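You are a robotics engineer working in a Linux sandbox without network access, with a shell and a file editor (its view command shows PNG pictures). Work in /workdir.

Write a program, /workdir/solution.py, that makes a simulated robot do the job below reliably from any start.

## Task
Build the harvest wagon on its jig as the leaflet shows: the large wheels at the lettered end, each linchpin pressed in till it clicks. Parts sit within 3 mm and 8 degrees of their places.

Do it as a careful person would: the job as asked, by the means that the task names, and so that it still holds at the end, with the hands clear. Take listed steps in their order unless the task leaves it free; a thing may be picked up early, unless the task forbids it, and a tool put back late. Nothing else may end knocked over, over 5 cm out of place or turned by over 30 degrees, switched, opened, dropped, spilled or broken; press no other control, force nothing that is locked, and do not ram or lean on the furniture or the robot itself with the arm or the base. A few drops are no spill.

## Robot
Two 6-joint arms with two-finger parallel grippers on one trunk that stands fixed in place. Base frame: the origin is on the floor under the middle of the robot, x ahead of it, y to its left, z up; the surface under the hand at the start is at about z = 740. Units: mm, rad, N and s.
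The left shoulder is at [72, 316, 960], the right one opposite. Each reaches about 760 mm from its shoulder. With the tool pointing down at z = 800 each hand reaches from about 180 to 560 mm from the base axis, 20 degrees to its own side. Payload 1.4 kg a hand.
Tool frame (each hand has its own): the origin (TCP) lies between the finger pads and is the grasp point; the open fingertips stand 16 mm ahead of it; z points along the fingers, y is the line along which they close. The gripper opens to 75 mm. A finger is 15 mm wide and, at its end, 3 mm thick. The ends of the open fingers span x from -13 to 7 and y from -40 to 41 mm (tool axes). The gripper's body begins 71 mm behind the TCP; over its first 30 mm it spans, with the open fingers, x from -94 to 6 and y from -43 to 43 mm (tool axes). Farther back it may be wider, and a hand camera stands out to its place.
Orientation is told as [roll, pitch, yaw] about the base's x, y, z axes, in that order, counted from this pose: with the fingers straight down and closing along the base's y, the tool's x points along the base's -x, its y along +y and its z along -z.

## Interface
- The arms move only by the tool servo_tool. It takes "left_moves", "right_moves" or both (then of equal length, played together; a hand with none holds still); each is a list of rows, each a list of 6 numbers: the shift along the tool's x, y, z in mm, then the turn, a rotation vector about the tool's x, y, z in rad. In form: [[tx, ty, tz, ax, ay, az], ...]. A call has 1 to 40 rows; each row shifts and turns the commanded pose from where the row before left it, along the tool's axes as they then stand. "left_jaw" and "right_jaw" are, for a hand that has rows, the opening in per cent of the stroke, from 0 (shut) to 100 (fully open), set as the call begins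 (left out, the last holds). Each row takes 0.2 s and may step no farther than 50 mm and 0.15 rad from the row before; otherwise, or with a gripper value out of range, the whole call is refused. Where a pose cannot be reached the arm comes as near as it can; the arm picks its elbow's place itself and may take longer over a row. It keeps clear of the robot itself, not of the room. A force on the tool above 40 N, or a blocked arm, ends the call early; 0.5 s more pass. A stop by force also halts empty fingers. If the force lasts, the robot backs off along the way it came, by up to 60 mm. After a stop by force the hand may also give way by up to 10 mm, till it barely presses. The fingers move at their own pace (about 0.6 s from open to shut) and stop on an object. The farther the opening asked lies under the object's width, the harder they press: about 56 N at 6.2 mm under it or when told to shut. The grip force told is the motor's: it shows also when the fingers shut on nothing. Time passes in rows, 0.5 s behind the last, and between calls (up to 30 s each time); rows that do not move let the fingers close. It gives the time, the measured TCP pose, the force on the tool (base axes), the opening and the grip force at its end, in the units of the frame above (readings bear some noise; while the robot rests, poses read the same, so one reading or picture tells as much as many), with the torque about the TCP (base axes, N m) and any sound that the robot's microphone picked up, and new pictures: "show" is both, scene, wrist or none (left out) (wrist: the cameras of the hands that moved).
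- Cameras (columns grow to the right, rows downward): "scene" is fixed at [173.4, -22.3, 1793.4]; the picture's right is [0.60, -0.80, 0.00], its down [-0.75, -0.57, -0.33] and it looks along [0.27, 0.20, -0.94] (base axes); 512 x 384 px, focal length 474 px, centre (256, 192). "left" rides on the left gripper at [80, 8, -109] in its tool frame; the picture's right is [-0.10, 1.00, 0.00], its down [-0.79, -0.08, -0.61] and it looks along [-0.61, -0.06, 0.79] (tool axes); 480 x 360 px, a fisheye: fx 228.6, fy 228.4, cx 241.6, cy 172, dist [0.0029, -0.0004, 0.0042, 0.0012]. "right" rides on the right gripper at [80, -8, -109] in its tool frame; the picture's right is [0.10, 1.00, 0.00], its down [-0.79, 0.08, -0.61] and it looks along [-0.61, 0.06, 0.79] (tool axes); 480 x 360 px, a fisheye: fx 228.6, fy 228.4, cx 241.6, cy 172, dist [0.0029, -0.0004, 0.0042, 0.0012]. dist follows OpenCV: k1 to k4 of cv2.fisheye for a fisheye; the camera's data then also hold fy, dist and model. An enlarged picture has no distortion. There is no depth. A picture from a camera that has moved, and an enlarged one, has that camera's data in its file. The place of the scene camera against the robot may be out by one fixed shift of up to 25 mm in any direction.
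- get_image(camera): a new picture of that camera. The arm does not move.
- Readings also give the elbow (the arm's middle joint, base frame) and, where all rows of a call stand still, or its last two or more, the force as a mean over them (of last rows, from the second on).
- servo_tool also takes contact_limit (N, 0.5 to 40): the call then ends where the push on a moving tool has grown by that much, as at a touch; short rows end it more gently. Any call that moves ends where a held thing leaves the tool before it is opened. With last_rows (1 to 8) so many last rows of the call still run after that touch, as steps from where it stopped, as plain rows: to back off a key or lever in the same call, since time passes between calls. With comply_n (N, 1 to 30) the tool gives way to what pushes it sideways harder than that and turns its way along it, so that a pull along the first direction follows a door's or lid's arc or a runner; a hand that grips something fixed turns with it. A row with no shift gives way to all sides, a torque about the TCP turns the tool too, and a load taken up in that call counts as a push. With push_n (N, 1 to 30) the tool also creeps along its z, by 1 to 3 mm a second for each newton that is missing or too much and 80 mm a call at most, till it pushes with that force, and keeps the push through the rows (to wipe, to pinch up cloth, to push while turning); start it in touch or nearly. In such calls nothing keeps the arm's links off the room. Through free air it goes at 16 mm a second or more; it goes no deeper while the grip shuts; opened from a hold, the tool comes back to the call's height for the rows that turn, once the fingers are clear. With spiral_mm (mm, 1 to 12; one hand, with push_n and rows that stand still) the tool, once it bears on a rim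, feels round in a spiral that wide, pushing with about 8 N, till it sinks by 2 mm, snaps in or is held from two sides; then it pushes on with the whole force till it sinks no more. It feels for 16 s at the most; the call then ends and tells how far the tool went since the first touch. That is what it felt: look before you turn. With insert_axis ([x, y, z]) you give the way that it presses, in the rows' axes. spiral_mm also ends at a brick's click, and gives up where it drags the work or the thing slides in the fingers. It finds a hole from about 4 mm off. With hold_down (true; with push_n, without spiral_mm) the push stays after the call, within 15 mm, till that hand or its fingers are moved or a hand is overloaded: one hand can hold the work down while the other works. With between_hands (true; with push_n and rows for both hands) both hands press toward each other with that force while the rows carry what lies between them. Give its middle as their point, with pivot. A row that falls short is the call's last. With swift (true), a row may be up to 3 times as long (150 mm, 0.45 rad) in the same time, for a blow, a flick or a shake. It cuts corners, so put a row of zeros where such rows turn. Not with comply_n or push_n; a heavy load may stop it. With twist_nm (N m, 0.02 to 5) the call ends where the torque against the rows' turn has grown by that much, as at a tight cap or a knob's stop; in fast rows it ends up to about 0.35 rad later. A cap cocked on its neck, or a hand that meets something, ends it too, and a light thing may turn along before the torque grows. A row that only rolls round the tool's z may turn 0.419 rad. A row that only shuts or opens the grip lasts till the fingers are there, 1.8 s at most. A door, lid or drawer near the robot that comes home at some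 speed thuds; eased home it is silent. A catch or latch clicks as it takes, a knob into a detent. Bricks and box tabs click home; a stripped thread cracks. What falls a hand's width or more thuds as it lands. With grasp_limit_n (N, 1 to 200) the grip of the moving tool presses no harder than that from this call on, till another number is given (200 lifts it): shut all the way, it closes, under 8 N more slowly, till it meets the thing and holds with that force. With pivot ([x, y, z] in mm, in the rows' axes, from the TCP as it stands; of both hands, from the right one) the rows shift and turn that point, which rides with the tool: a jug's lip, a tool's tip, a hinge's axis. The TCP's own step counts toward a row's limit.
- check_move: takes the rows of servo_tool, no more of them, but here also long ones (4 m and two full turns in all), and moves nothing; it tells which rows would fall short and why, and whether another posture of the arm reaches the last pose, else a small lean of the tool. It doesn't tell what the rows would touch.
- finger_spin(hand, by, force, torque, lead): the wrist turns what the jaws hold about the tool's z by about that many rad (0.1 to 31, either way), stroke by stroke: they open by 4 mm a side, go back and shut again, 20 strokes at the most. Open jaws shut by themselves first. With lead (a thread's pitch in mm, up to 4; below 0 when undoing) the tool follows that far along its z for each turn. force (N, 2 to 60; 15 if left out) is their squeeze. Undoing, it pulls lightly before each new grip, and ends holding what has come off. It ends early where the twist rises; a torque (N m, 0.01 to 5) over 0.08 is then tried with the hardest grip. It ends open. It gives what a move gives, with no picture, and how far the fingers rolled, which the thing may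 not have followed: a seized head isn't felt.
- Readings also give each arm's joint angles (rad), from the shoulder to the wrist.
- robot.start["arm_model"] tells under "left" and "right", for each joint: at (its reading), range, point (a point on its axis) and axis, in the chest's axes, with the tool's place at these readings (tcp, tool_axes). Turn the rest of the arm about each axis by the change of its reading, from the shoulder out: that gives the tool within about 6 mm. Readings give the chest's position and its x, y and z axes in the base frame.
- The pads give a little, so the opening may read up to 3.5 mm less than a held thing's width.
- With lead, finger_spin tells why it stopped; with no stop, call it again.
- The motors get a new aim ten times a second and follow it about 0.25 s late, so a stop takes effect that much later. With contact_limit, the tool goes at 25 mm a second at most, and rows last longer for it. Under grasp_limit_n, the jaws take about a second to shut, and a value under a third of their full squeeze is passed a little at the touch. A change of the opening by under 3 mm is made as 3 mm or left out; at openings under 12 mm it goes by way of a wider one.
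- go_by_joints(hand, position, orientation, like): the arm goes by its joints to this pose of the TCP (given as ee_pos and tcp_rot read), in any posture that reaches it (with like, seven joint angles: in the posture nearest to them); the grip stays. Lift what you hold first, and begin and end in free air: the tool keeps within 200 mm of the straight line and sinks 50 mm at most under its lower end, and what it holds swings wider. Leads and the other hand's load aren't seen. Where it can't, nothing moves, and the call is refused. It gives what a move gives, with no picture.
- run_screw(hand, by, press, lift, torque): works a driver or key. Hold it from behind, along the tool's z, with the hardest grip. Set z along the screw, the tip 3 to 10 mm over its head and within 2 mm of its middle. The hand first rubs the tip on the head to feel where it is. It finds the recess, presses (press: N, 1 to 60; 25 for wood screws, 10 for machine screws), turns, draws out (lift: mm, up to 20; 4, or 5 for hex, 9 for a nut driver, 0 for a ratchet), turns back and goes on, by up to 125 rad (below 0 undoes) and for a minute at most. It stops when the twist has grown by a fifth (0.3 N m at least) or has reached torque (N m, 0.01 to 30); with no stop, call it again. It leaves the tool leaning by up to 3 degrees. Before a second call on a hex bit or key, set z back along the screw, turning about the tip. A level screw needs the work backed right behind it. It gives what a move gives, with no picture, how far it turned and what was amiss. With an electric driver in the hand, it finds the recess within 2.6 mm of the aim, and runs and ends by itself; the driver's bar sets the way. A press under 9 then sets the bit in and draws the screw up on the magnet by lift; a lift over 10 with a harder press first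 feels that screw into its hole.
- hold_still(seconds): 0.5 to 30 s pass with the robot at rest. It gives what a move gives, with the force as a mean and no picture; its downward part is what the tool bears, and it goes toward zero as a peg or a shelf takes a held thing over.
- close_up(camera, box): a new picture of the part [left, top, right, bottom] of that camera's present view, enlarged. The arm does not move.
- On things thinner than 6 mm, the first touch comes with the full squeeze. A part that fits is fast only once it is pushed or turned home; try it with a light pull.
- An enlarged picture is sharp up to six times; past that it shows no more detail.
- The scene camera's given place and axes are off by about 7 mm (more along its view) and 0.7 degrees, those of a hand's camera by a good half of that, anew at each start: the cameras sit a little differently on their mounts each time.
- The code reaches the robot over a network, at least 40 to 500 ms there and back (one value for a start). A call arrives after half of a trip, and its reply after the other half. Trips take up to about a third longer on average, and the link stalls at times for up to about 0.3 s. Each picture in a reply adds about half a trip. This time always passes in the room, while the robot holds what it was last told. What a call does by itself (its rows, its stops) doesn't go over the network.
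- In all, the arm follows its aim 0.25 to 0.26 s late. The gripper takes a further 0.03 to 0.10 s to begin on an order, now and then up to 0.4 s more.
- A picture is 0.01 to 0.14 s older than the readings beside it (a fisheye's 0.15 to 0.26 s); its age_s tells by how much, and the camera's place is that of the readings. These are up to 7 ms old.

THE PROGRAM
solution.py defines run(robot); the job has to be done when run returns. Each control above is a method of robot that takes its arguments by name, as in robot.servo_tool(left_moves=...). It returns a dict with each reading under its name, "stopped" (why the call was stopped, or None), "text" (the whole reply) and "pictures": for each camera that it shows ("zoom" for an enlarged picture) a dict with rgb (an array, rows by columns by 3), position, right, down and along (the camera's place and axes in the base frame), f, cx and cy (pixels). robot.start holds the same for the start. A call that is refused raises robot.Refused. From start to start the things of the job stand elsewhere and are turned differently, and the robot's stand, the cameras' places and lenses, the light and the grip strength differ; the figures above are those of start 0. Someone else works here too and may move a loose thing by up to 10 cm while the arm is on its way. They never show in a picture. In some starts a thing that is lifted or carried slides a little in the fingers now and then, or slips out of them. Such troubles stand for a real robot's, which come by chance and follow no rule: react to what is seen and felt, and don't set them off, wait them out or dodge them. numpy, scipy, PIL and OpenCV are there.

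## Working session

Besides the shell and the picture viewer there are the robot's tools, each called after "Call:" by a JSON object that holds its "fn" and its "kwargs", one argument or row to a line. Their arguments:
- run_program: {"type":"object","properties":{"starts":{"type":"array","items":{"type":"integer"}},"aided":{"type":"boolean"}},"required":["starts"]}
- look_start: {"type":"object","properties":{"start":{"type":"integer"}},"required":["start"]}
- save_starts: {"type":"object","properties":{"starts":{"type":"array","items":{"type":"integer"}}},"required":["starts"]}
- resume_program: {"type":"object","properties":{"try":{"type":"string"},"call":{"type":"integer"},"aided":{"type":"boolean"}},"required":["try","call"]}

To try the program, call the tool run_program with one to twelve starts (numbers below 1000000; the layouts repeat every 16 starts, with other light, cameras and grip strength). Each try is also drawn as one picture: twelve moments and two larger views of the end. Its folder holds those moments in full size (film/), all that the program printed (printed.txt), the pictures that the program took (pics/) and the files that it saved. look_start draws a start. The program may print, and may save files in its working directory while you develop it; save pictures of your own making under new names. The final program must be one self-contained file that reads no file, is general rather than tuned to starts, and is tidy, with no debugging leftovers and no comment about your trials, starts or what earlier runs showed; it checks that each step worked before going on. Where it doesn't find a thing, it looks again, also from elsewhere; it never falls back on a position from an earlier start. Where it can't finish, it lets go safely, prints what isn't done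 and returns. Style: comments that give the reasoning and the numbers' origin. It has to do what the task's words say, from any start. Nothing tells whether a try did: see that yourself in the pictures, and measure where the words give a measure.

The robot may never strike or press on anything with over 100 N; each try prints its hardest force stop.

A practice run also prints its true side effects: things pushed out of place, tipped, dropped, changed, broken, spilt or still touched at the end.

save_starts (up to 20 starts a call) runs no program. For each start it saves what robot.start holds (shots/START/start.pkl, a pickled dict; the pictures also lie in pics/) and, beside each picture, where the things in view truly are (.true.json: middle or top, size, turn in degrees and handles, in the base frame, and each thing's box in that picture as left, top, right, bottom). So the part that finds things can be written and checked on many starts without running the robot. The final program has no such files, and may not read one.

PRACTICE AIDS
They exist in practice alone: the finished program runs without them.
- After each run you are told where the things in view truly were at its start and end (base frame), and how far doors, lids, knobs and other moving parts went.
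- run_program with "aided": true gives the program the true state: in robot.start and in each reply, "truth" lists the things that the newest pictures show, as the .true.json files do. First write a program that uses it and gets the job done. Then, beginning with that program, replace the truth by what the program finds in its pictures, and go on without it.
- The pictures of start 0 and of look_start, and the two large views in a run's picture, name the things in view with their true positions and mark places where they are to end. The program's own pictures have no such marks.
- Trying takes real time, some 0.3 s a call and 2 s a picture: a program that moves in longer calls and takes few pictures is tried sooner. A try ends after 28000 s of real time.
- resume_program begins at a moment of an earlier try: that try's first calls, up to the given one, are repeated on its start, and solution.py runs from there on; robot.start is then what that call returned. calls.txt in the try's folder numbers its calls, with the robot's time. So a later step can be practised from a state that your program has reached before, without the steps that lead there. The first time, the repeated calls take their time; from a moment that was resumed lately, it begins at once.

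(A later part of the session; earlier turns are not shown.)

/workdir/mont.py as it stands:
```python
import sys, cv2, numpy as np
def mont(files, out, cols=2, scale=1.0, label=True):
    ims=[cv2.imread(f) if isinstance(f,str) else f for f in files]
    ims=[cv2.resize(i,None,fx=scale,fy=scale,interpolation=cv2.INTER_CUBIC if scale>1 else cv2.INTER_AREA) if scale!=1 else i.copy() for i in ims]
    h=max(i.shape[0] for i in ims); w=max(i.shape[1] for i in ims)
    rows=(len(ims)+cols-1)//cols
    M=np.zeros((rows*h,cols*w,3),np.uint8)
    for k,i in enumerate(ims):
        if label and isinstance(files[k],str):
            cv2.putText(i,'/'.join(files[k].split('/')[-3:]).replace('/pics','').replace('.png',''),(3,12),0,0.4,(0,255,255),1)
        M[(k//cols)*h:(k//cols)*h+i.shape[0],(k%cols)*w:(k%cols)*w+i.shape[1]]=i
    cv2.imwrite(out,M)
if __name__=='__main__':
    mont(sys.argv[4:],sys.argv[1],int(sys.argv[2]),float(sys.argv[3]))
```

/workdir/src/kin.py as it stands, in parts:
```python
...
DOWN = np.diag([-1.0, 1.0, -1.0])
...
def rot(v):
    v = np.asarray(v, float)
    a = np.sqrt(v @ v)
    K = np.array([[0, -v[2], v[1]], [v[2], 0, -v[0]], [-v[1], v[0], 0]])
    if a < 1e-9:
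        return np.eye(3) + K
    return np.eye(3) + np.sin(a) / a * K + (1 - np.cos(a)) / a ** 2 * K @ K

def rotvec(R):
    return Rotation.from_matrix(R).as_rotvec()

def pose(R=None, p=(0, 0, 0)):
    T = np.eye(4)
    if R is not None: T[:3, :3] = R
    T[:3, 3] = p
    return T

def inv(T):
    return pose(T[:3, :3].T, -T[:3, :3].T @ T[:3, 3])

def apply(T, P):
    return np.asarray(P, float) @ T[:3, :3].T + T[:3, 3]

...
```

View /workdir/v/a.png

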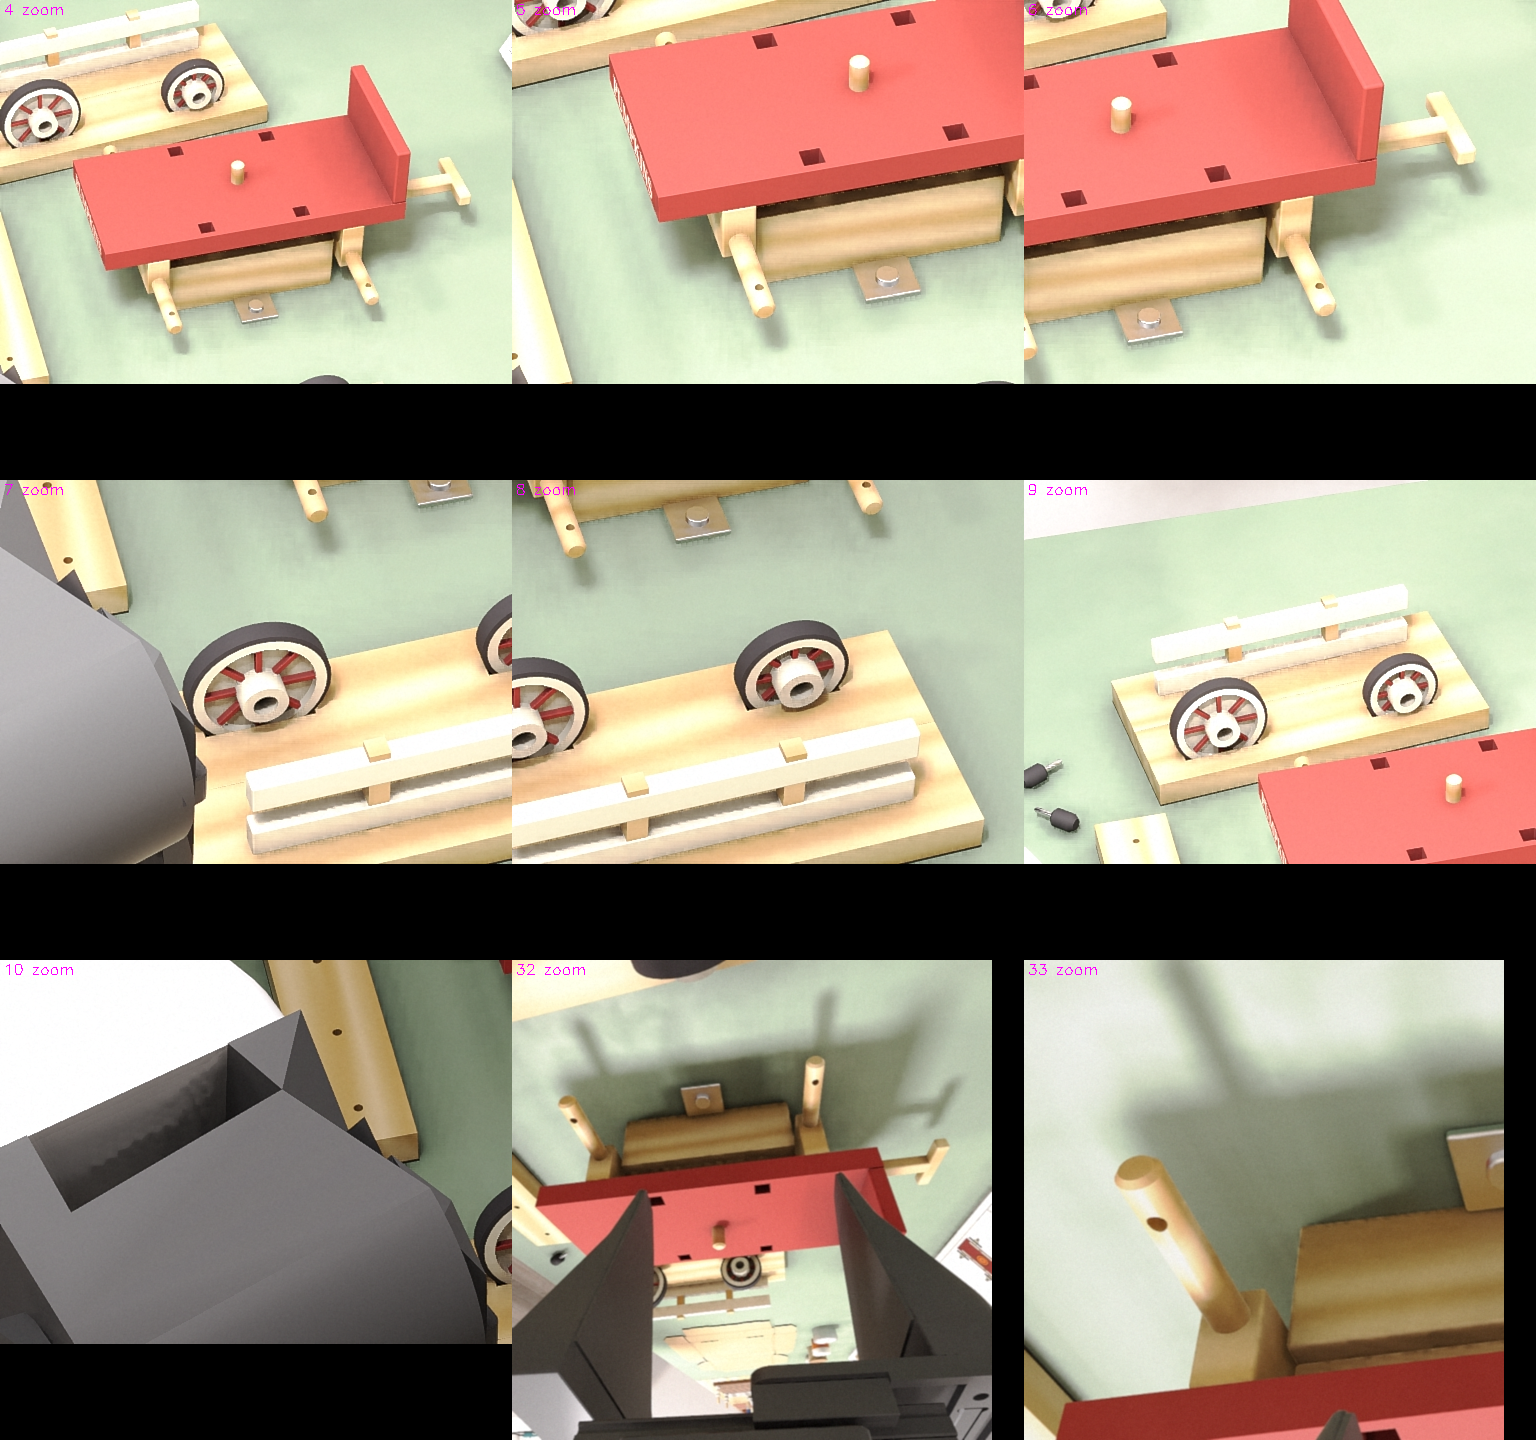

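View /workdir/v/b.png

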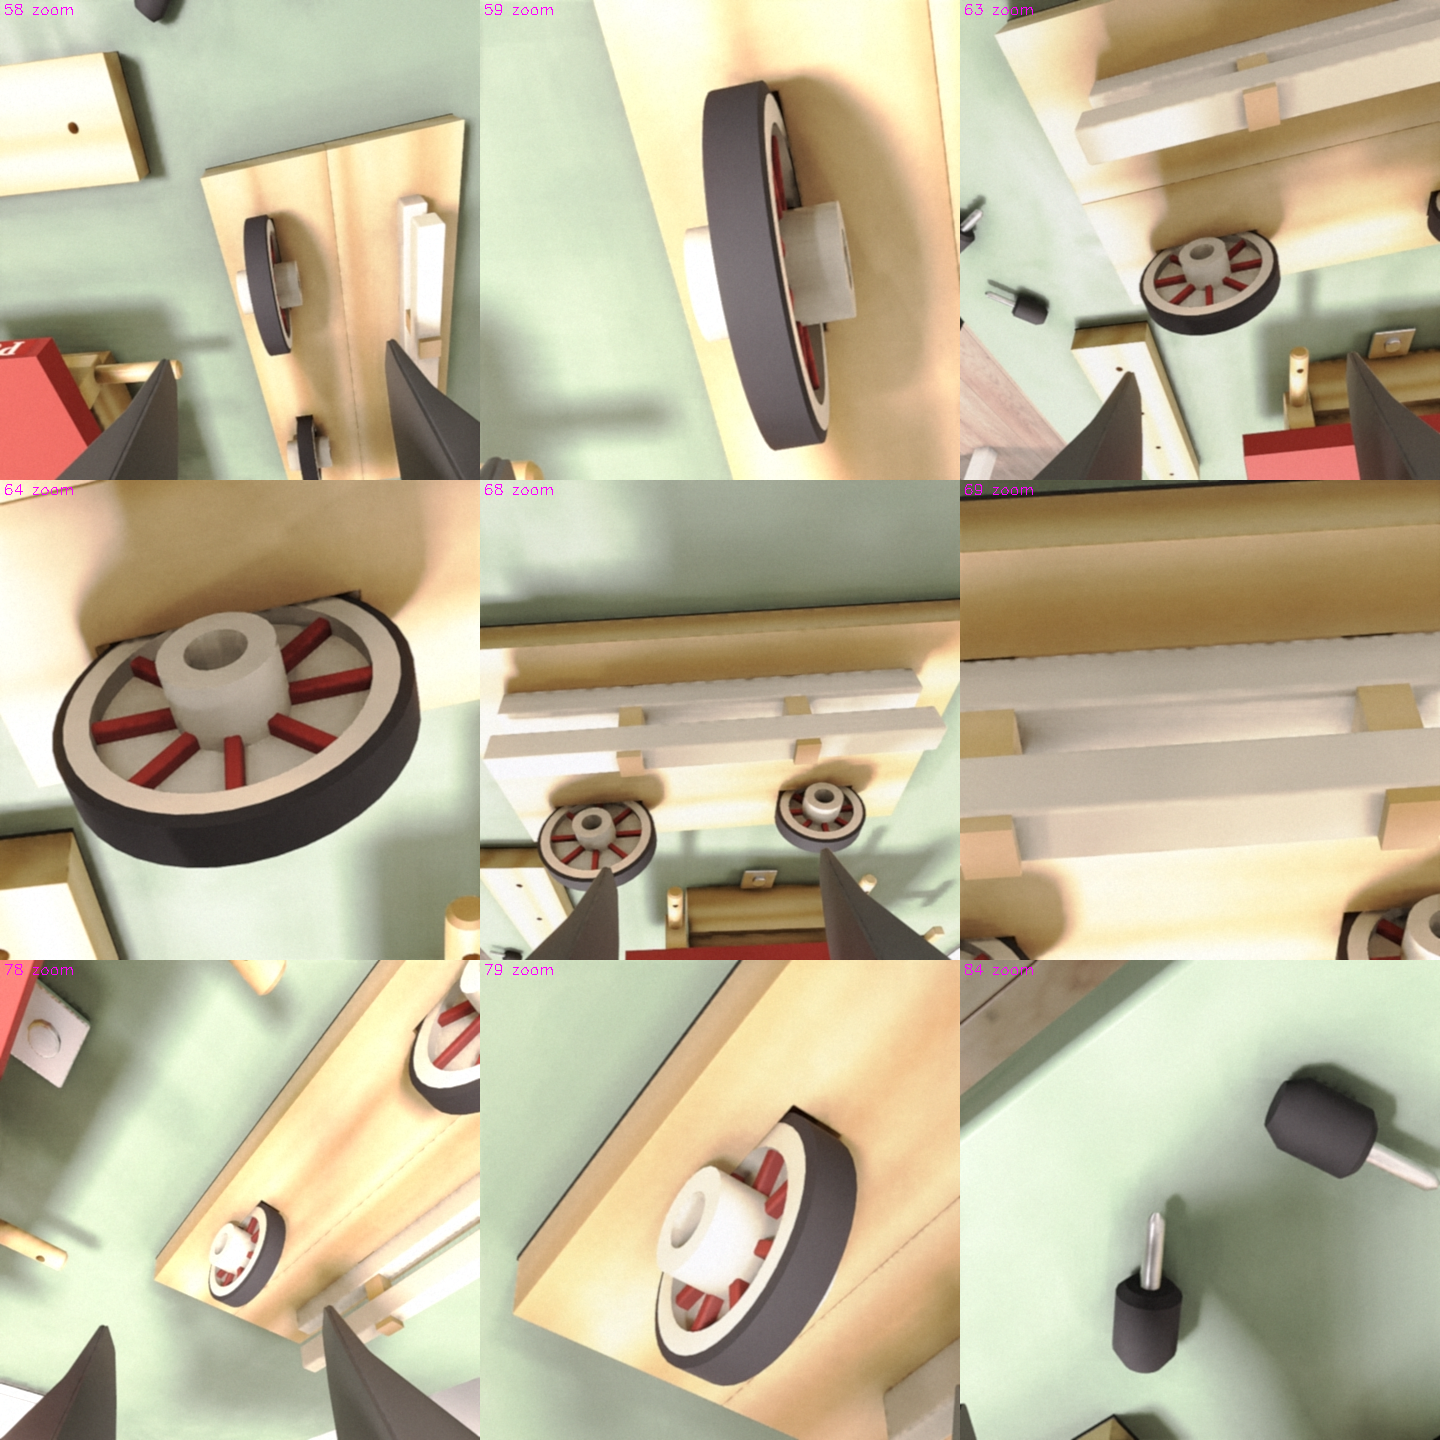

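```bash
cd /workdir; python3 - <<'EOF'
import pickle,json,numpy as np
np.set_printoptions(precision=1,suppress=True)
def ray(c,u,v):
    d=np.array(c['right'])*(u-c['cx'])/c['f']+np.array(c['down'])*(v-c['cy'])/c['f']+np.array(c['along']); return np.array(c['position']),d
def onz(c,u,v,z):
    p,d=ray(c,u,v); return p+d*(z-p[2])/d[2]
def ony(c,u,v,y):
    p,d=ray(c,u,v); return p+d*(y-p[1])/d[1]
c=json.load(open('runs/002_start0/pics/007_zoom.json'))
for n,(u,v,z) in dict(RL=(145,400,805),RR=(300,512,805),hRL=(243,299,805),hRR=(372,390,805),hFL=(320,203,805),hFR=(449,291,805),peg=(346,285,820),hbL=(390,58,848),hbR=(549,163,848),hbL0=(380,67,848),aRL=(137,324,777),aRR=(399,511,777),aFL=(294,137,771),aFR=(552,312,771),tRR=(416,522,773),T1=(494,67,790),T2=(558,110,790)).items():
    print(n,onz(c,u/1.4,v/1.4,z))
L=pickle.load(open('runs/005_start6/log.pkl','rb'))
c=L[4][2]['pictures']['zoom']
a=onz(c,103,252,805);print('RR',a,onz(c,74,161,805),'FR',onz(c,406,203,805))
for n,(u,v) in dict(bedbot=(106,269),hbtop=(409,152),hbtop0=(398,155)).items(): print(n,ony(c,u,v,a[1]))
yc=(a[1]+onz(c,74,161,805)[1])/2
for n,(u,v,dy) in dict(pegtop=(237,164,0),pegbot=(238,181,0),tipR=(175,329,-86),tipF=(373,299,-86),axR=(161,281,-46),axF=(353,255,-46),jigbot=(176,308,-30),jigtop=(172,265,-30),jigtop2=(333,241,-30),tongue=(445,180,0),bolR=(152,291,-46),bolR2=(170,288,-46),bolF=(343,265,-46),bolF2=(362,262,-46)).items(): print(n,ony(c,u,v,yc+dy))
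c=L[9][2]['pictures']['zoom']
print('rack',[onz(c,u-1024,v-480,756) for u,v in [(1112,682),(1427,612),(1489,708),(1161,785)]])
for n,(u,v) in dict(top=(1151,640),topb=(1153,663),low=(1156,675),lowb=(1158,695),st1=(1224,622),st1b=(1240,619),st2=(1321,600)).items(): print(n,ony(c,u-1024,v-480,165))
EOF
```

```text
RL [396.3 215.4 805. ]
RR [396.4 126.8 805. ]
hRL [462.8 209.3 805. ]
hRR [462.8 134.9 805. ]
hFL [523.3 209.4 805. ]
hFR [523.7 134.8 805. ]
peg [492.3 172.  820. ]
hbL [586.1 216.7 848. ]
hbR [586.6 127.7 848. ]
hbL0 [579.6 217.7 848. ]
aRL [430.4 248.6 777. ]
aRR [430.7  94.6 777. ]
aFL [556.1 248.7 771. ]
aFR [556.7  94.3 771. ]
tRR [432.2  85.7 773. ]
T1 [638.1 187.6 790. ]
T2 [637.8 149.3 790. ]
RR [337.6 -75.1 805. ] [339.   12.7 805. ] FR [533.3 -75.4 805. ]
bedbot [339.4 -75.1 790.2]
hbtop [531.2 -75.1 847.3]
hbtop0 [524.2 -75.1 846.2]
pegtop [434.9 -31.2 820. ]
pegbot [436.2 -31.2 805.5]
tipR [ 372.8 -117.2  771.3]
tipF [ 500.5 -117.2  767.9]
axR [374.2 -77.2 774.2]
axF [500.6 -77.2 768.9]
jigbot [389.  -61.2 731.7]
jigtop [385.6 -61.2 770.7]
jigtop2 [492.5 -61.2 768.4]
tongue [578.8 -31.2 777.5]
bolR [368.5 -77.2 766.8]
bolR2 [380.2 -77.2 766.8]
bolF [494.5 -77.2 761.5]
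bolF2 [507.3 -77.2 761.4]
rack [array([283.8, 172.6, 756. ]), array([486.1, 196.2, 756. ]), array([496.4,  96.5, 756. ]), array([294.5,  73. , 756. ])]
top [307.5 165.  789.1]
topb [308.  165.  771.8]
low [309.4 165.  762.5]
lowb [310.  165.  747.1]
st1 [351.6 165.  794.6]
st1b [361.3 165.  795.1]
st2 [410.6 165.  800.6]
```

```bash
cd /workdir; cat > src/vis.py <<'EOF'
import cv2
from scipy.spatial import ConvexHull

# Colours of the materials as a camera shows them from above in white light.
COLOURS = dict(table=(150, 170, 145), red=(195, 62, 58), wood=(232, 195, 142), black=(56, 54, 58),
               white=(232, 226, 210), steel=(205, 203, 200), orange=(235, 125, 30), stem=(105, 70, 50),
               socket=(60, 16, 15), bore=(85, 55, 28), finger=(62, 60, 60), unknown=(150, 170, 145))
MATERIAL = {name: i for i, name in enumerate(COLOURS)}
RGB = np.array(list(COLOURS.values()), np.float32)


def features(rgb):
    """Log brightness and two log colour ratios: exposure and colour cast only shift them."""
    v = np.log(rgb.astype(np.float32) + 14)
    r, g, b = v[..., 0], v[..., 1], v[..., 2]
    return np.stack([0.17 * (r + g + b), 1.8 * (r - g), 0.9 * (g - b)], -1)


class Solid:
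    """A convex lump: its planes serve for hiding, its edges for matching."""

    def __init__(self, points, material, weight=1.0):
        hull = ConvexHull(points)
        self.material, self.weight = MATERIAL[material], weight
        eq = hull.equations
        self.planes = eq[np.unique(np.round(eq, 4), axis=0, return_index=True)[1]]
        self.corners = hull.points[hull.vertices]
        self.centre = self.corners.mean(0)
        self.radius = np.linalg.norm(self.corners - self.centre, axis=1).max()
        face, k = np.nonzero(hull.neighbors > np.arange(len(eq))[:, None])
        n1, n2 = eq[face, :3], eq[hull.neighbors[face, k], :3]
        bend = (n1 * n2).sum(1)
        real = bend < 0.99999
        self.a = hull.points[hull.simplices[face, (k + 1) % 3]][real]
        self.b = hull.points[hull.simplices[face, (k + 2) % 3]][real]
        self.n1, self.n2, self.crease = n1[real], n2[real], bend[real] < 0.8


def box(x, y, z, material, weight=1.0):
    return Solid([(i, j, k) for i in x for j in y for k in z], material, weight)


def lathe(profile, material, at=(0, 0, 0), axis=2, sides=32, weight=1.0):
    """A turned shape from (height, radius) pairs; the polygon straddles the circle."""
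    t = (np.arange(sides) + 0.5) * 2 * np.pi / sides
    grow = 2 / (1 + np.cos(np.pi / sides))
    P = np.vstack([np.c_[grow * r * np.cos(t), grow * r * np.sin(t), np.full(sides, h)] for h, r in profile])
    return Solid(np.roll(P, axis - 2, 1) + at, material, weight)


class Picture:
    """One picture with its lens. Points are given in the camera's axes."""

    def __init__(self, data):
        self.rgb = np.ascontiguousarray(data['rgb'])
        self.h, self.w = self.rgb.shape[:2]
        self.f = np.array([data['f'], data.get('fy', data['f'])])
        self.c = np.array([data['cx'], data['cy']]) - PIXEL_CENTRE
        self.fisheye = data.get('model') == 'fisheye'
        if self.fisheye:
            k = data['dist']
            self.angle = t = np.linspace(0, 2.0, 400)
            self.bent = t * (1 + k[0] * t ** 2 + k[1] * t ** 4 + k[2] * t ** 6 + k[3] * t ** 8)
        R = Rotation.from_matrix(np.array([data['right'], data['down'], data['along']]).T).as_matrix()
        self.told = pose(R, data['position'])
        self.colour = self.rgb.astype(np.float32)

    def project(self, P):
        P = np.atleast_2d(P)
        if self.fisheye:
            r = np.hypot(P[:, 0], P[:, 1]) + 1e-9
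            scale = np.interp(np.arctan2(r, P[:, 2]), self.angle, self.bent) / r
        else:
            scale = 1 / np.maximum(P[:, 2], 1.0)
        return self.c + self.f * P[:, :2] * scale[:, None]

    def rays(self, uv):
        m = (np.atleast_2d(uv) - self.c) / self.f
        r = np.hypot(m[:, 0], m[:, 1]) + 1e-9
        t = np.interp(r, self.bent, self.angle) if self.fisheye else np.arctan(r)
        return np.c_[m * (np.sin(t) / r)[:, None], np.cos(t)]

    def inside(self, uv, margin=3):
        ok = (uv >= margin).all(-1) & (uv[..., 0] < self.w - margin) & (uv[..., 1] < self.h - margin)
        if self.fisheye:  # the lens's circle of light ends at about 240 px
            ok &= np.linalg.norm(uv - self.c, axis=-1) < 228
        return ok

    def sample(self, uv, image=None):
        uv = np.asarray(uv, np.float32)
        return cv2.remap(self.colour if image is None else image, uv[..., 0], uv[..., 1], cv2.INTER_LINEAR,
                         borderMode=cv2.BORDER_REPLICATE)

PIXEL_CENTRE = 0.5


def cast(bodies, camera, rays):
    """Distance, material and upward share of the normal where each ray first meets something."""
    D = rays @ camera[:3, :3].T
    depth = np.where(D[:, 2] < -1e-3, (TABLE - camera[2, 3]) / np.minimum(D[:, 2], -1e-3), 1e5)
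    material, up = np.zeros(len(D), int), np.ones(len(D))
    for solids, T in bodies:
        o, d = apply(inv(T), camera[:3, 3]), D @ T[:3, :3]
        for s in solids:
            v = s.centre - o
            near = np.nonzero(v @ v - np.maximum(d @ v, 0) ** 2 < s.radius ** 2)[0]
            if not len(near):
                continue
            slope = d[near] @ s.planes[:, :3].T
            t = -(s.planes[:, :3] @ o + s.planes[:, 3]) / np.where(np.abs(slope) < 1e-9, 1e-9, slope)
            entry = np.where(slope < 0, t, -1e9)
            first = entry.argmax(1)
            t_in = entry[np.arange(len(near)), first]
            hit = (t_in < np.where(slope < 0, 1e9, t).min(1)) & (t_in > 0) & (t_in < depth[near])
            i = near[hit]
            depth[i], material[i], up[i] = t_in[hit], s.material, s.planes[first[hit], :3] @ T[2, :3]
    return depth, material, up

TABLE = 740.0


class Outline:
    """Points on the visible edges of the moving bodies, each with the colour step to expect there."""

    def __init__(self, picture, camera, moving, others, spacing=4.0):
        self.picture = picture
        to_camera = inv(camera)
        A, B, W, owner = [], [], [], []
        for n, (solids, T) in enumerate(moving):
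            eye = apply(inv(T), camera[:3, 3])
            for k, s in enumerate(solids):
                f1, f2 = ((eye - s.a) * s.n1).sum(1) > 0, ((eye - s.a) * s.n2).sum(1) > 0
                use = ((f1 != f2) | (f1 & s.crease)) & (s.weight > 0)
                A.append(apply(T, s.a[use])); B.append(apply(T, s.b[use]))
                W.append(np.full(use.sum(), s.weight)); owner.append(np.tile((n, k), (use.sum(), 1)))
        A, B, W, owner = np.vstack(A), np.vstack(B), np.concatenate(W), np.vstack(owner)
        a, b = apply(to_camera, A), apply(to_camera, B)
        length = np.minimum(np.linalg.norm(picture.project(a) - picture.project(b), axis=1), 1500)
        length *= (a[:, 2] > 0) | (b[:, 2] > 0)
        ends = np.cumsum(length)
        at = np.arange(spacing / 2, ends[-1], spacing) if len(ends) else np.zeros(0)
        e = np.searchsorted(ends, at)
        P = B[e] + (A[e] - B[e]) * ((ends[e] - at) / length[e])[:, None]
        p = apply(to_camera, P)
        uv = picture.project(p)
        ok = picture.inside(uv) & (p[:, 2] > 10)
        e, P, p, uv = e[ok], P[ok], p[ok], uv[ok]
        along = (b - a)[e]
        tangent = picture.project(p + 0.05 * along / np.linalg.norm(along, axis=1)[:, None]) - uv
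        normal = tangent[:, ::-1] * (1, -1) / (np.linalg.norm(tangent, axis=1)[:, None] + 1e-12)
        offsets = (0, -1.2, 1.2, -3, 3)
        depth, material, up = (v.reshape(5, -1) for v in cast(
            list(moving) + list(others), camera, picture.rays(np.vstack([uv + k * normal for k in offsets]))))
        step = np.diff(features(RGB[material[1:3]] * (0.7 + 0.3 * np.maximum(up[1:3], -0.3))[..., None]), axis=0)[0]
        size = np.linalg.norm(step, axis=1)
        distance = np.linalg.norm(p, axis=1)
        ok = (depth[0] > distance - 0.4) & (size > 0.12) & (material != MATERIAL['unknown']).all(0)
        # An edge right beside a nearer thing's edge can't be told from it.
        ok &= (depth[1:].min(0) > distance - 25) & (material[1] == material[3]) & (material[2] == material[4])
        crease = material[1] == material[2]
        self.P, self.normal, self.step, self.owner = P[ok], normal[ok], step[ok], owner[e][ok]
        self.weight = (W[e] * np.where(crease, 0.3, 1.0) * np.minimum(size / 0.4, 1))[ok]

    def likeness(self, found, expected):
        """0 to 1: how well a colour step in the picture agrees with the expected one."""
        dot = np.maximum((found * expected).sum(-1), 0)
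        size2 = (expected ** 2).sum(-1)
        return np.tanh(2.2 * dot / size2) * dot ** 2 / (size2 * (found ** 2).sum(-1) + 1e-6)

    def best_shift(self, uv, reach):
        """The shift of the whole outline in the picture, within reach px, that agrees best."""
        grain = max(1.0, reach / 12)
        image = features(cv2.GaussianBlur(self.picture.colour, (0, 0), 0.6 * grain))
        k = np.arange(-12, 13) * grain
        k = k[np.abs(k) <= reach]
        shifts = np.stack(np.meshgrid(k, k), -1).reshape(-1, 2)
        i = np.arange(0, len(uv), len(uv) // 250 + 1)
        at, n = uv[i, None] + shifts, self.normal[i, None] * (1 + 0.7 * grain)
        found = self.picture.sample(at + n, image) - self.picture.sample(at - n, image)
        score = self.weight[i] @ (self.likeness(found, self.step[i, None]) * self.picture.inside(at))
        return shifts[np.argmax(score * (1 - 0.1 * (shifts ** 2).sum(1) / reach ** 2))]

    def match(self, uv, reach):
        """For each point the place of its edge along the normal, and how sure that is."""
        s = np.arange(-reach - 3, reach + 3.1, 0.5)
        line = uv[:, None] + s[:, None] * self.normal[:, None]
        side = self.normal[:, None, ::-1] * (1, -1)
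        rgb = sum(self.picture.sample(line + k * side) for k in (-1.2, 0, 1.2)) / 3
        F = features(rgb)
        mid = np.arange(6, len(s) - 6)
        like = self.likeness(F[:, mid + 3] - F[:, mid - 3], self.step[:, None])
        sharp = ((F[:, mid + 1] - F[:, mid - 1]) * self.step[:, None]).sum(-1)
        sharp = np.maximum(sharp, 0) / (sharp.max(1, initial=1e-6)[:, None])
        best = np.argmax(like * (0.6 + 0.4 * sharp) * (1 - 0.35 * (s[mid] / (reach + 0.5)) ** 2), 1)
        rows = np.arange(len(uv))[:, None]
        # Ratios lean toward the darker side, so the edge itself is placed by the plain colours.
        window = rgb[rows, mid[best][:, None] + np.arange(-6, 7)]
        direction = window[:, 10] - window[:, 2]
        slope = np.maximum(((window[:, 2:] - window[:, :-2]) * direction[:, None]).sum(-1), 0)
        slope = np.maximum(slope - 0.4 * slope[:, 2:9].max(1)[:, None], 0) * (np.abs(np.arange(-5, 6)) < 5) + 1e-9
        place = s[mid[best]] + 0.5 * (slope @ np.arange(-5, 6)) / slope.sum(1)
        return uv + place[:, None] * self.normal, like[rows[:, 0], best] * self.picture.inside(uv)


class Fit:
    """Shifts and turns bodies together, about `centre`, till their edges lie on those in the pictures.

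    views: (picture, camera pose) pairs. spread: how far off the first guess may be, three shifts (mm) and three
    turns (rad) along `axes`. `motion` is the result, `agreement` the share of the outline that was found there.
    """

    def __init__(self, views, moving, others, centre, spread, axes=np.eye(3), search=0.0, rounds=(6, 3, 1.5)):
        self.motion, self.centre = np.eye(4), np.asarray(centre, float)
        self.agreement, self.count, self.outlines = 0.0, 0, []
        basis = np.kron(np.eye(2), axes) * spread
        self.covariance = basis @ basis.T
        x = np.zeros(6)
        for n, reach in enumerate(rounds):
            now = [(solids, self.motion @ T) for solids, T in moving]
            found = []
            for picture, camera in views:
                line = Outline(picture, camera, now, others)
                if len(line.P) < 6:
                    continue
                uv = picture.project(apply(inv(camera), line.P))
                if search and n == 0:
                    uv = uv + line.best_shift(uv, search)
                line.found, line.sure = line.match(uv, reach)
                line.home, line.to_camera = apply(inv(self.motion), line.P), inv(camera)
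                found.append(line)
            if not found:
                return
            weight = np.concatenate([line.weight for line in found])
            sure = np.concatenate([line.sure for line in found])
            for soft in (4 * reach, reach, 0.5 * reach, max(0.25 * reach, 0.5)):
                r = self.misses(found, basis @ x)
                J = np.array([self.misses(found, basis @ (x + d)) - r for d in 1e-3 * np.eye(6)]).T * 1e3
                # Neighbouring points err alike, so each counts as if it were good to 1.5 px only.
                w = weight * sure * (sure > 0.15) / (1 + (r / soft) ** 2) ** 2 / 1.5 ** 2
                normal = J.T @ (J * w[:, None]) + np.eye(6)
                x -= np.linalg.solve(normal, J.T @ (w * r) + x)
            self.motion = self.moved(basis @ x)
        r = self.misses(found, basis @ x)
        good = (np.abs(r) < 1.2) & (sure > 0.25)
        self.agreement, self.count = weight @ good / weight.sum(), int(good.sum())
        self.covariance = basis @ np.linalg.inv(normal) @ basis.T
        self.outlines, self.residual, self.good = found, r, good

    def moved(self, twist):
        R = rot(twist[3:])
        return pose(R, self.centre + twist[:3] - R @ self.centre)

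    def misses(self, lines, twist):
        M = self.moved(twist)
        return np.concatenate([((line.picture.project(apply(line.to_camera @ M, line.home)) - line.found)
                                * line.normal).sum(1) for line in lines])
EOF
cat > src/parts.py <<'EOF'

D = dict(L=96, W=45, top=64, th=14, hb=108, hbt=8, sx=30, sy=37, sh=4.4, pegr=4, pegh=15, xr=-63, xf=63, zr=33, zf=27,
         ar=4, tip=86, hy=77, hr=1.8, by=45, bw=6, bd=6, ch=1.2)

def wagon(d=D):
    g = type('D', (), d)
    S = [box((-g.L, g.L), (-g.W, g.W), (g.top - g.th, g.top), 'red'),
         box((g.L - g.hbt, g.L), (-g.W, g.W), (g.top - 1, g.hb), 'red'),
         lathe([(g.top - 1, g.pegr), (g.top + g.pegh - 1.2, g.pegr), (g.top + g.pegh, g.pegr - 1.2)], 'wood', sides=16),
         box((-53, 53), (-22, 22), (0, 40), 'wood', 0), box((-53, 53), (-21, 21), (40, 50), 'unknown', 0),
         box((-12, 12), (-52, 52), (0, 3), 'unknown', 0),
         box((90, 149), (-5, 5), (36, 44), 'unknown', 0), box((141, 149), (-20, 20), (36, 44), 'unknown', 0),
         box((-g.L - .1, -g.L + 1), (-38, 38), (g.top - g.th + 1.5, g.top - 1.5), 'unknown', 0)]
    t = np.linspace(0, 2 * np.pi, 16, endpoint=False)
    for x, z in ((g.xr, g.zr), (g.xf, g.zf)):
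        S.append(box((x - g.bw, x + g.bw), (-g.by, g.by), (z - g.bd, g.top - 5), 'wood', 0.5))
        for s in (1, -1):
            S.append(lathe([(s * 40, g.ar), (s * (g.tip - g.ch), g.ar), (s * g.tip, g.ar - g.ch)], 'wood', (x, 0, z), 1, 24))
            rim = np.c_[g.hr * np.cos(t), s * g.hy + g.hr * np.sin(t), np.sqrt((g.ar + 0.06) ** 2 - (g.hr * np.cos(t)) ** 2)]
            S.append(Solid(np.vstack([rim, rim * (1, 1, 0)]) + (x, 0, z), 'bore', 3))
    for x in (-g.sx, g.sx):
        for y in (-g.sy, g.sy):
            S.append(box((x - g.sh, x + g.sh), (y - g.sh, y + g.sh), (g.top - 1, g.top + 0.02), 'socket'))
    return S

def fingers(opening, grow=1.0):
    S = []
    for s in (1, -1):
        def sec(z, x0, x1, t): return [(x, s * (opening / 2 + y), z) for x in (x0 - grow, x1 + grow) for y in (-grow, t + grow)]
        S.append(Solid(sec(16 + grow, -8, 7, 2) + sec(-8, -14, 7, 7), 'unknown', 0))
        S.append(Solid(sec(-8, -14, 7, 7) + sec(-60, -70, 7, 30) + sec(-71, -94, 7, 30), 'unknown', 0))
    S.append(box((-94, 8), (-50, 50), (-101, -66), 'unknown', 0))
    return S
EOF
cat > dev.py <<'EOF'
import pickle,glob,sys,time,json
for f in ['kin','vis','parts']: exec(open(f'/workdir/src/{f}.py').read())
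from mont import mont
np.set_printoptions(precision=2,suppress=True,linewidth=170)
def load(n): return pickle.load(open(glob.glob(f'/workdir/runs/{n:03d}_*')[0]+'/log.pkl','rb'))
def readT(o, side):
    return pose(Rotation.from_euler('xyz', o[side + '_tcp_rot']).as_matrix() @ DOWN, o[side + '_ee_pos'])
def draw(pic,cam,moving,others=(),k=1):
    im=cv2.resize(pic.rgb[:,:,::-1],None,fx=k,fy=k,interpolation=cv2.INTER_CUBIC).copy()
    l=Outline(pic,cam,moving,others,3.0/k*1.5)
    if len(l.P):
        uv=pic.project(apply(inv(cam),l.P)); f,s=l.match(uv,2); r=np.abs(((f-uv)*l.normal).sum(1))
        for (u,v),g in zip(uv,(r<1.2)&(s>.25)): cv2.circle(im,(int(((u+.5)*k-.5)*16),int(((v+.5)*k-.5)*16)),12,(255,80,0) if g else (255,0,255),-1,cv2.LINE_AA,4)
    return im
EOF
cat > t1.py <<'EOF'
from dev import *
L=load(5); Wg=wagon(); T0=pose(None,(430,-30,740))
ims=[];V=[]
for i in [13,19,25,31,37,43,49,90,96,102,108,114,120]:
    side='left' if i<88 else 'right'
    pics=[Picture(list(L[j][2]['pictures'].values())[0]) for j in range(i,i+4)]
    cam=pics[0].told; F=[(fingers(75,3),readT(L[i][2],side))]
    t=time.time()
    f=Fit([(pics[0],cam)],[(Wg,T0)],F,cam[:3,3],[10,10,10,.08,.08,.08],search=30,rounds=(8,6,4,3,2))
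    T=f.motion@T0
    g=Fit([(p,cam) for p in pics[1:]],[(Wg,T)],F,cam[:3,3],[10,10,10,.08,.08,.08],rounds=(10,6,4,3))
    T=g.motion@T
    C=T0@inv(T); tc=readT(L[i][2],side)
    print(i,round(f.agreement,2),round(g.agreement,2),g.count,(C@tc)[:3,3]-tc[:3,3],np.degrees(rotvec(C[:3,:3])),round(time.time()-t,1))
    V.append((i,side,T))
    if i in (13,31,102): ims+=[draw(p,cam,[(Wg,T)],F) for p in pics[1:]]
pickle.dump(V,open('v/V.pkl','wb'))
mont(ims,'v/a.png',3,1)
EOF
python3 t1.py
```

```text
13 0.93 0.69 841 [-4.98 -4.82 -6.33] [-1.18 -2.38  0.19] 0.1
19 0.82 0.71 1042 [-4.62 -4.1  -6.52] [-1.15 -2.15  0.05] 0.1
25 0.81 0.55 512 [-3.52 -5.61 -6.47] [-1.42 -2.13  0.09] 0.1
31 0.86 0.58 485 [-1.69 -3.23 -2.77] [-0.34 -2.45  0.06] 0.1
37 0.79 0.54 463 [-1.61 -4.01 -2.34] [ 0.59 -2.57  0.35] 0.1
43 0.79 0.68 726 [-3.14 -3.53 -2.29] [-0.6  -1.78 -0.66] 0.1
49 0.93 0.71 596 [-6.26 -6.61 -7.29] [-1.62 -1.33 -0.23] 0.1
90 0.94 0.66 623 [ -2.84 -11.65  -1.91] [-3.61  1.16  1.35] 0.1
96 0.83 0.65 758 [  1.23 -13.37  -2.82] [-4.55  1.65  1.14] 0.1
102 0.91 0.55 372 [ -0.51 -13.54  -7.44] [-3.53  0.93  0.56] 0.1
108 0.91 0.54 236 [ 6.64 -9.84 -4.05] [-4.49  1.95  1.77] 0.1
114 0.88 0.58 527 [ -0.31 -12.82  -7.98] [-4.21  1.58 -0.09] 0.1
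120 0.88 0.59 263 [ 9.53 -8.05 -4.23] [-4.21  2.37  2.01] 0.1
```

View /workdir/v/a.png

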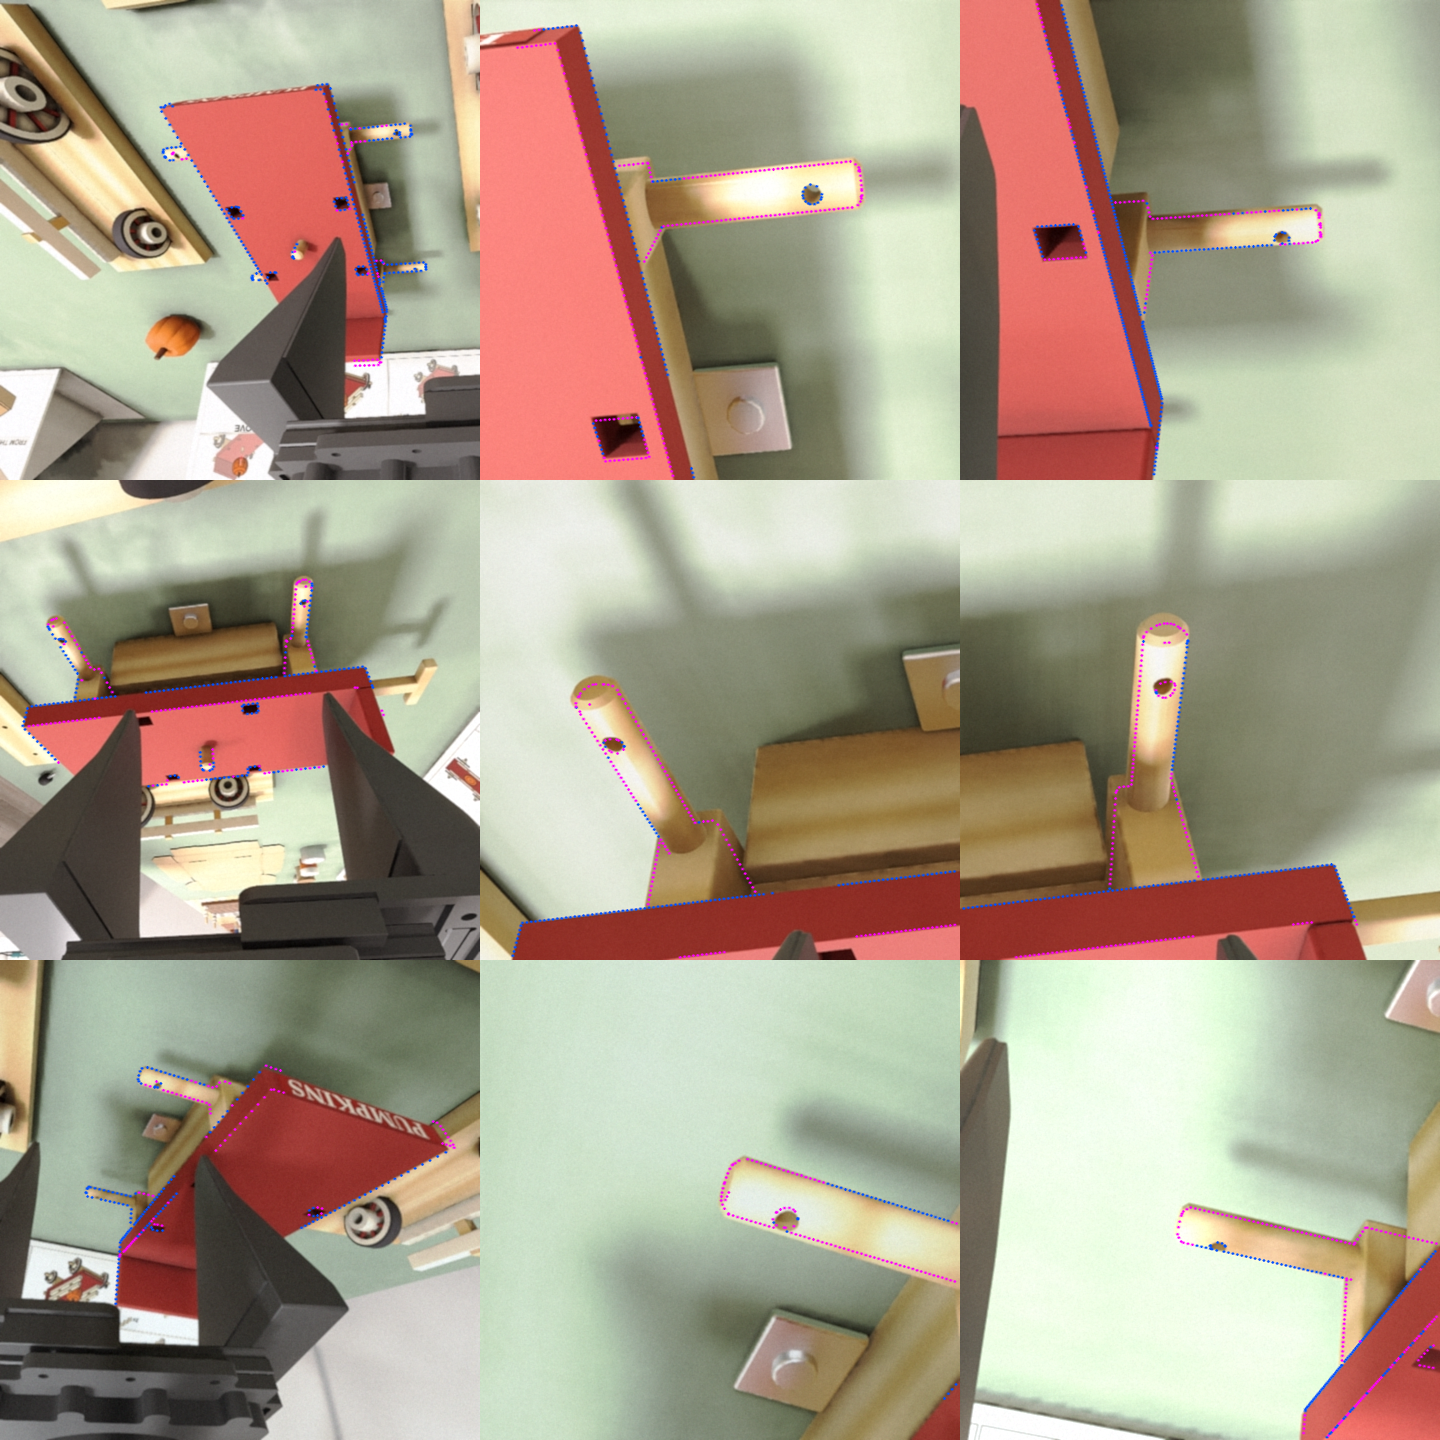

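```bash
cd /workdir; cat > ba.py <<'EOF'
from dev import *
from scipy.spatial import cKDTree
def resid(line, pic, cam, model, T, others):
    l=Outline(pic,cam,[(model,T)],others,2.0)
    if len(l.P)<2: return np.full(len(line.found),np.nan)
    uv=pic.project(apply(inv(cam),l.P))
    def key(uv,n,ow): return np.c_[uv,8*(n[:,0]**2-n[:,1]**2),16*n[:,0]*n[:,1],100*ow[:,1]]
    d,j=cKDTree(key(uv,l.normal,l.owner)).query(key(line.uv,line.normal,line.owner))
    sg=np.sign((l.normal[j]*line.normal).sum(1))
    r=((uv[j]-line.found)*l.normal[j]).sum(1)*sg
    r[d>4]=np.nan
    return r
def bundle(make, d, free, V, iters=((6,3),(4,2),(3,1),(2,.7)), spread=(5,5,5,.05,.05,.05), h=0.08):
    """V: list of dict(pics,cam,T,others)"""
    d=dict(d)
    for reach,soft in iters:
        m=make(d); ms=[make({**d,k:d[k]+h}) for k in free]
        N=np.eye(len(free))*0.3; g=np.zeros(len(free)); ag=[]; rs=[]
        for v in V:
            sp=v.get('spread',spread)
            f=Fit([(p,v['cam']) for p in v['pics']],[(m,v['T'])],v['others'],v['T'][:3,3],sp,rounds=(reach,reach*.7))
            v['T']=f.motion@v['T']; ag.append(f.agreement)
            Js=[];R=[];Wt=[]
            for p in v['pics']:
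                l=Outline(p,v['cam'],[(m,v['T'])],v['others'])
                if len(l.P)<6: continue
                l.uv=p.project(apply(inv(v['cam']),l.P)); l.found,sure=l.match(l.uv,reach)
                r=((l.uv-l.found)*l.normal).sum(1)
                r0=resid(l,p,v['cam'],m,v['T'],v['others'])
                Jp=np.array([(resid(l,p,v['cam'],mm,v['T'],v['others'])-r0)/h for mm in ms]).T
                Jc=[]
                for e in np.diag(sp)*1e-3:
                    M=pose(rot(e[3:]),v['T'][:3,3]+e[:3]-rot(e[3:])@v['T'][:3,3])
                    Jc.append(((p.project(apply(inv(v['cam'])@M,l.P))-l.uv)*l.normal).sum(1)*1e3)
                J=np.c_[Jp,np.array(Jc).T]; ok=np.isfinite(J).all(1)&(sure>.2)&(np.abs(np.nan_to_num(Jp)).max(1)<40)
                Js.append(J[ok]);R.append(r[ok]);Wt.append((sure/(1+(r/soft)**2)**2)[ok])
            if not Js: continue
            J=np.vstack(Js);r=np.concatenate(R);w=np.concatenate(Wt); n=len(free); rs.append(r)
            A=J.T@(J*w[:,None]); b=J.T@(w*r); Ci=np.linalg.inv(A[n:,n:]+np.eye(6))
            N+=A[:n,:n]-A[:n,n:]@Ci@A[n:,:n]; g+=b[:n]-A[:n,n:]@Ci@b[n:]
        dx=-np.linalg.solve(N,g)
        for k,x in zip(free,dx): d[k]+=x*1.15
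        print('agree',np.mean(ag).round(3),'med|r|',np.median(np.abs(np.concatenate(rs))).round(3),{k:round(float(d[k]),2) for k in free},flush=True)
    print('sd',{k:round(float(s),2) for k,s in zip(free,np.sqrt(np.diag(np.linalg.inv(N))))})
    return d
EOF
cat > t2.py <<'EOF'
from ba import *
L=load(5); V=[]
for i,side,T in pickle.load(open('v/V.pkl','rb')):
    pics=[Picture(list(L[j][2]['pictures'].values())[0]) for j in range(i+1,i+4)]
    V.append(dict(pics=pics,cam=pics[0].told,T=T,others=[(fingers(75,3),readT(L[i][2],side))]))
pics=[Picture(L[j][2]['pictures']['zoom']) for j in (4,5,6)]
f=Fit([(pics[0],pics[0].told)],[(wagon(),pose(None,(430,-30,740)))],[],(430,-30,780),[10,10,10,.02,.02,.02],search=30,rounds=(8,6,4,3))
V.append(dict(pics=pics,cam=pics[0].told,T=f.motion@pose(None,(430,-30,740)),others=[]))
d=dict(D,bw=7,bd=6,th=12)
d=bundle(wagon,d,[k for k in D if k not in('top','tip')],V,iters=((10,5),(8,4),(6,3),(4,2),(3,1),(2,.7),(2,.7)))
pickle.dump((d,V),open('v/wag.pkl','wb'))
mont([draw(p,v['cam'],[(wagon(d),v['T'])],v['others']) for v in (V[3],V[-1]) for p in v['pics']],'v/a.png',3,1)
EOF
time python3 t2.py
```

```text
agree 0.508 med|r| 1.241 {'L': 95.74, 'W': 45.15, 'th': 13.0, 'hb': 107.51, 'hbt': 7.66, 'sx': 30.35, 'sy': 37.1, 'sh': 4.27, 'pegr': 4.01, 'pegh': 14.99, 'xr': -62.33, 'xf': 62.77, 'zr': 32.35, 'zf': 26.6, 'ar': 4.5, 'hy': 76.68, 'hr': 1.65, 'by': 44.91, 'bw': 6.93, 'bd': 6.78, 'ch': 0.9}
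agree 0.819 med|r| 0.343 {'L': 95.54, 'W': 45.19, 'th': 13.27, 'hb': 107.33, 'hbt': 7.71, 'sx': 30.28, 'sy': 37.19, 'sh': 4.29, 'pegr': 4.11, 'pegh': 14.82, 'xr': -62.22, 'xf': 62.62, 'zr': 32.17, 'zf': 26.33, 'ar': 4.51, 'hy': 76.76, 'hr': 1.8, 'by': 44.89, 'bw': 6.92, 'bd': 7.1, 'ch': 0.9}
agree 0.855 med|r| 0.299 {'L': 95.46, 'W': 45.16, 'th': 13.48, 'hb': 106.94, 'hbt': 7.95, 'sx': 30.22, 'sy': 37.2, 'sh': 4.3, 'pegr': 4.15, 'pegh': 14.76, 'xr': -62.23, 'xf': 62.58, 'zr': 32.06, 'zf': 26.11, 'ar': 4.51, 'hy': 76.77, 'hr': 1.8, 'by': 44.88, 'bw': 6.89, 'bd': 7.42, 'ch': 0.9}
agree 0.875 med|r| 0.266 {'L': 95.37, 'W': 45.09, 'th': 13.57, 'hb': 106.93, 'hbt': 7.95, 'sx': 30.18, 'sy': 37.14, 'sh': 4.31, 'pegr': 4.14, 'pegh': 14.72, 'xr': -62.2, 'xf': 62.53, 'zr': 32.06, 'zf': 26.09, 'ar': 4.51, 'hy': 76.75, 'hr': 1.8, 'by': 44.89, 'bw': 6.86, 'bd': 7.58, 'ch': 0.93}
agree 0.871 med|r| 0.247 {'L': 95.36, 'W': 45.05, 'th': 13.61, 'hb': 106.92, 'hbt': 7.95, 'sx': 30.17, 'sy': 37.1, 'sh': 4.32, 'pegr': 4.14, 'pegh': 14.68, 'xr': -62.21, 'xf': 62.5, 'zr': 32.06, 'zf': 26.06, 'ar': 4.52, 'hy': 76.74, 'hr': 1.8, 'by': 44.88, 'bw': 6.85, 'bd': 7.65, 'ch': 0.93}
agree 0.845 med|r| 0.23 {'L': 95.32, 'W': 45.02, 'th': 13.64, 'hb': 106.92, 'hbt': 8.01, 'sx': 30.15, 'sy': 37.06, 'sh': 4.32, 'pegr': 4.13, 'pegh': 14.61, 'xr': -62.2, 'xf': 62.48, 'zr': 32.09, 'zf': 26.07, 'ar': 4.51, 'hy': 76.73, 'hr': 1.8, 'by': 44.87, 'bw': 6.84, 'bd': 7.69, 'ch': 0.93}
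agree 0.846 med|r| 0.226 {'L': 95.3, 'W': 45.0, 'th': 13.65, 'hb': 106.89, 'hbt': 8.02, 'sx': 30.15, 'sy': 37.04, 'sh': 4.32, 'pegr': 4.12, 'pegh': 14.61, 'xr': -62.19, 'xf': 62.47, 'zr': 32.09, 'zf': 26.08, 'ar': 4.51, 'hy': 76.73, 'hr': 1.8, 'by': 44.85, 'bw': 6.84, 'bd': 7.73, 'ch': 0.94}
sd {'L': 0.02, 'W': 0.02, 'th': 0.02, 'hb': 0.07, 'hbt': 0.07, 'sx': 0.03, 'sy': 0.03, 'sh': 0.02, 'pegr': 0.03, 'pegh': 0.04, 'xr': 0.02, 'xf': 0.03, 'zr': 0.03, 'zf': 0.03, 'ar': 0.01, 'hy': 0.03, 'hr': 0.01, 'by': 0.03, 'bw': 0.02, 'bd': 0.03, 'ch': 0.03}
real	0m59.709s
user	0m57.215s
sys	0m2.742s
```

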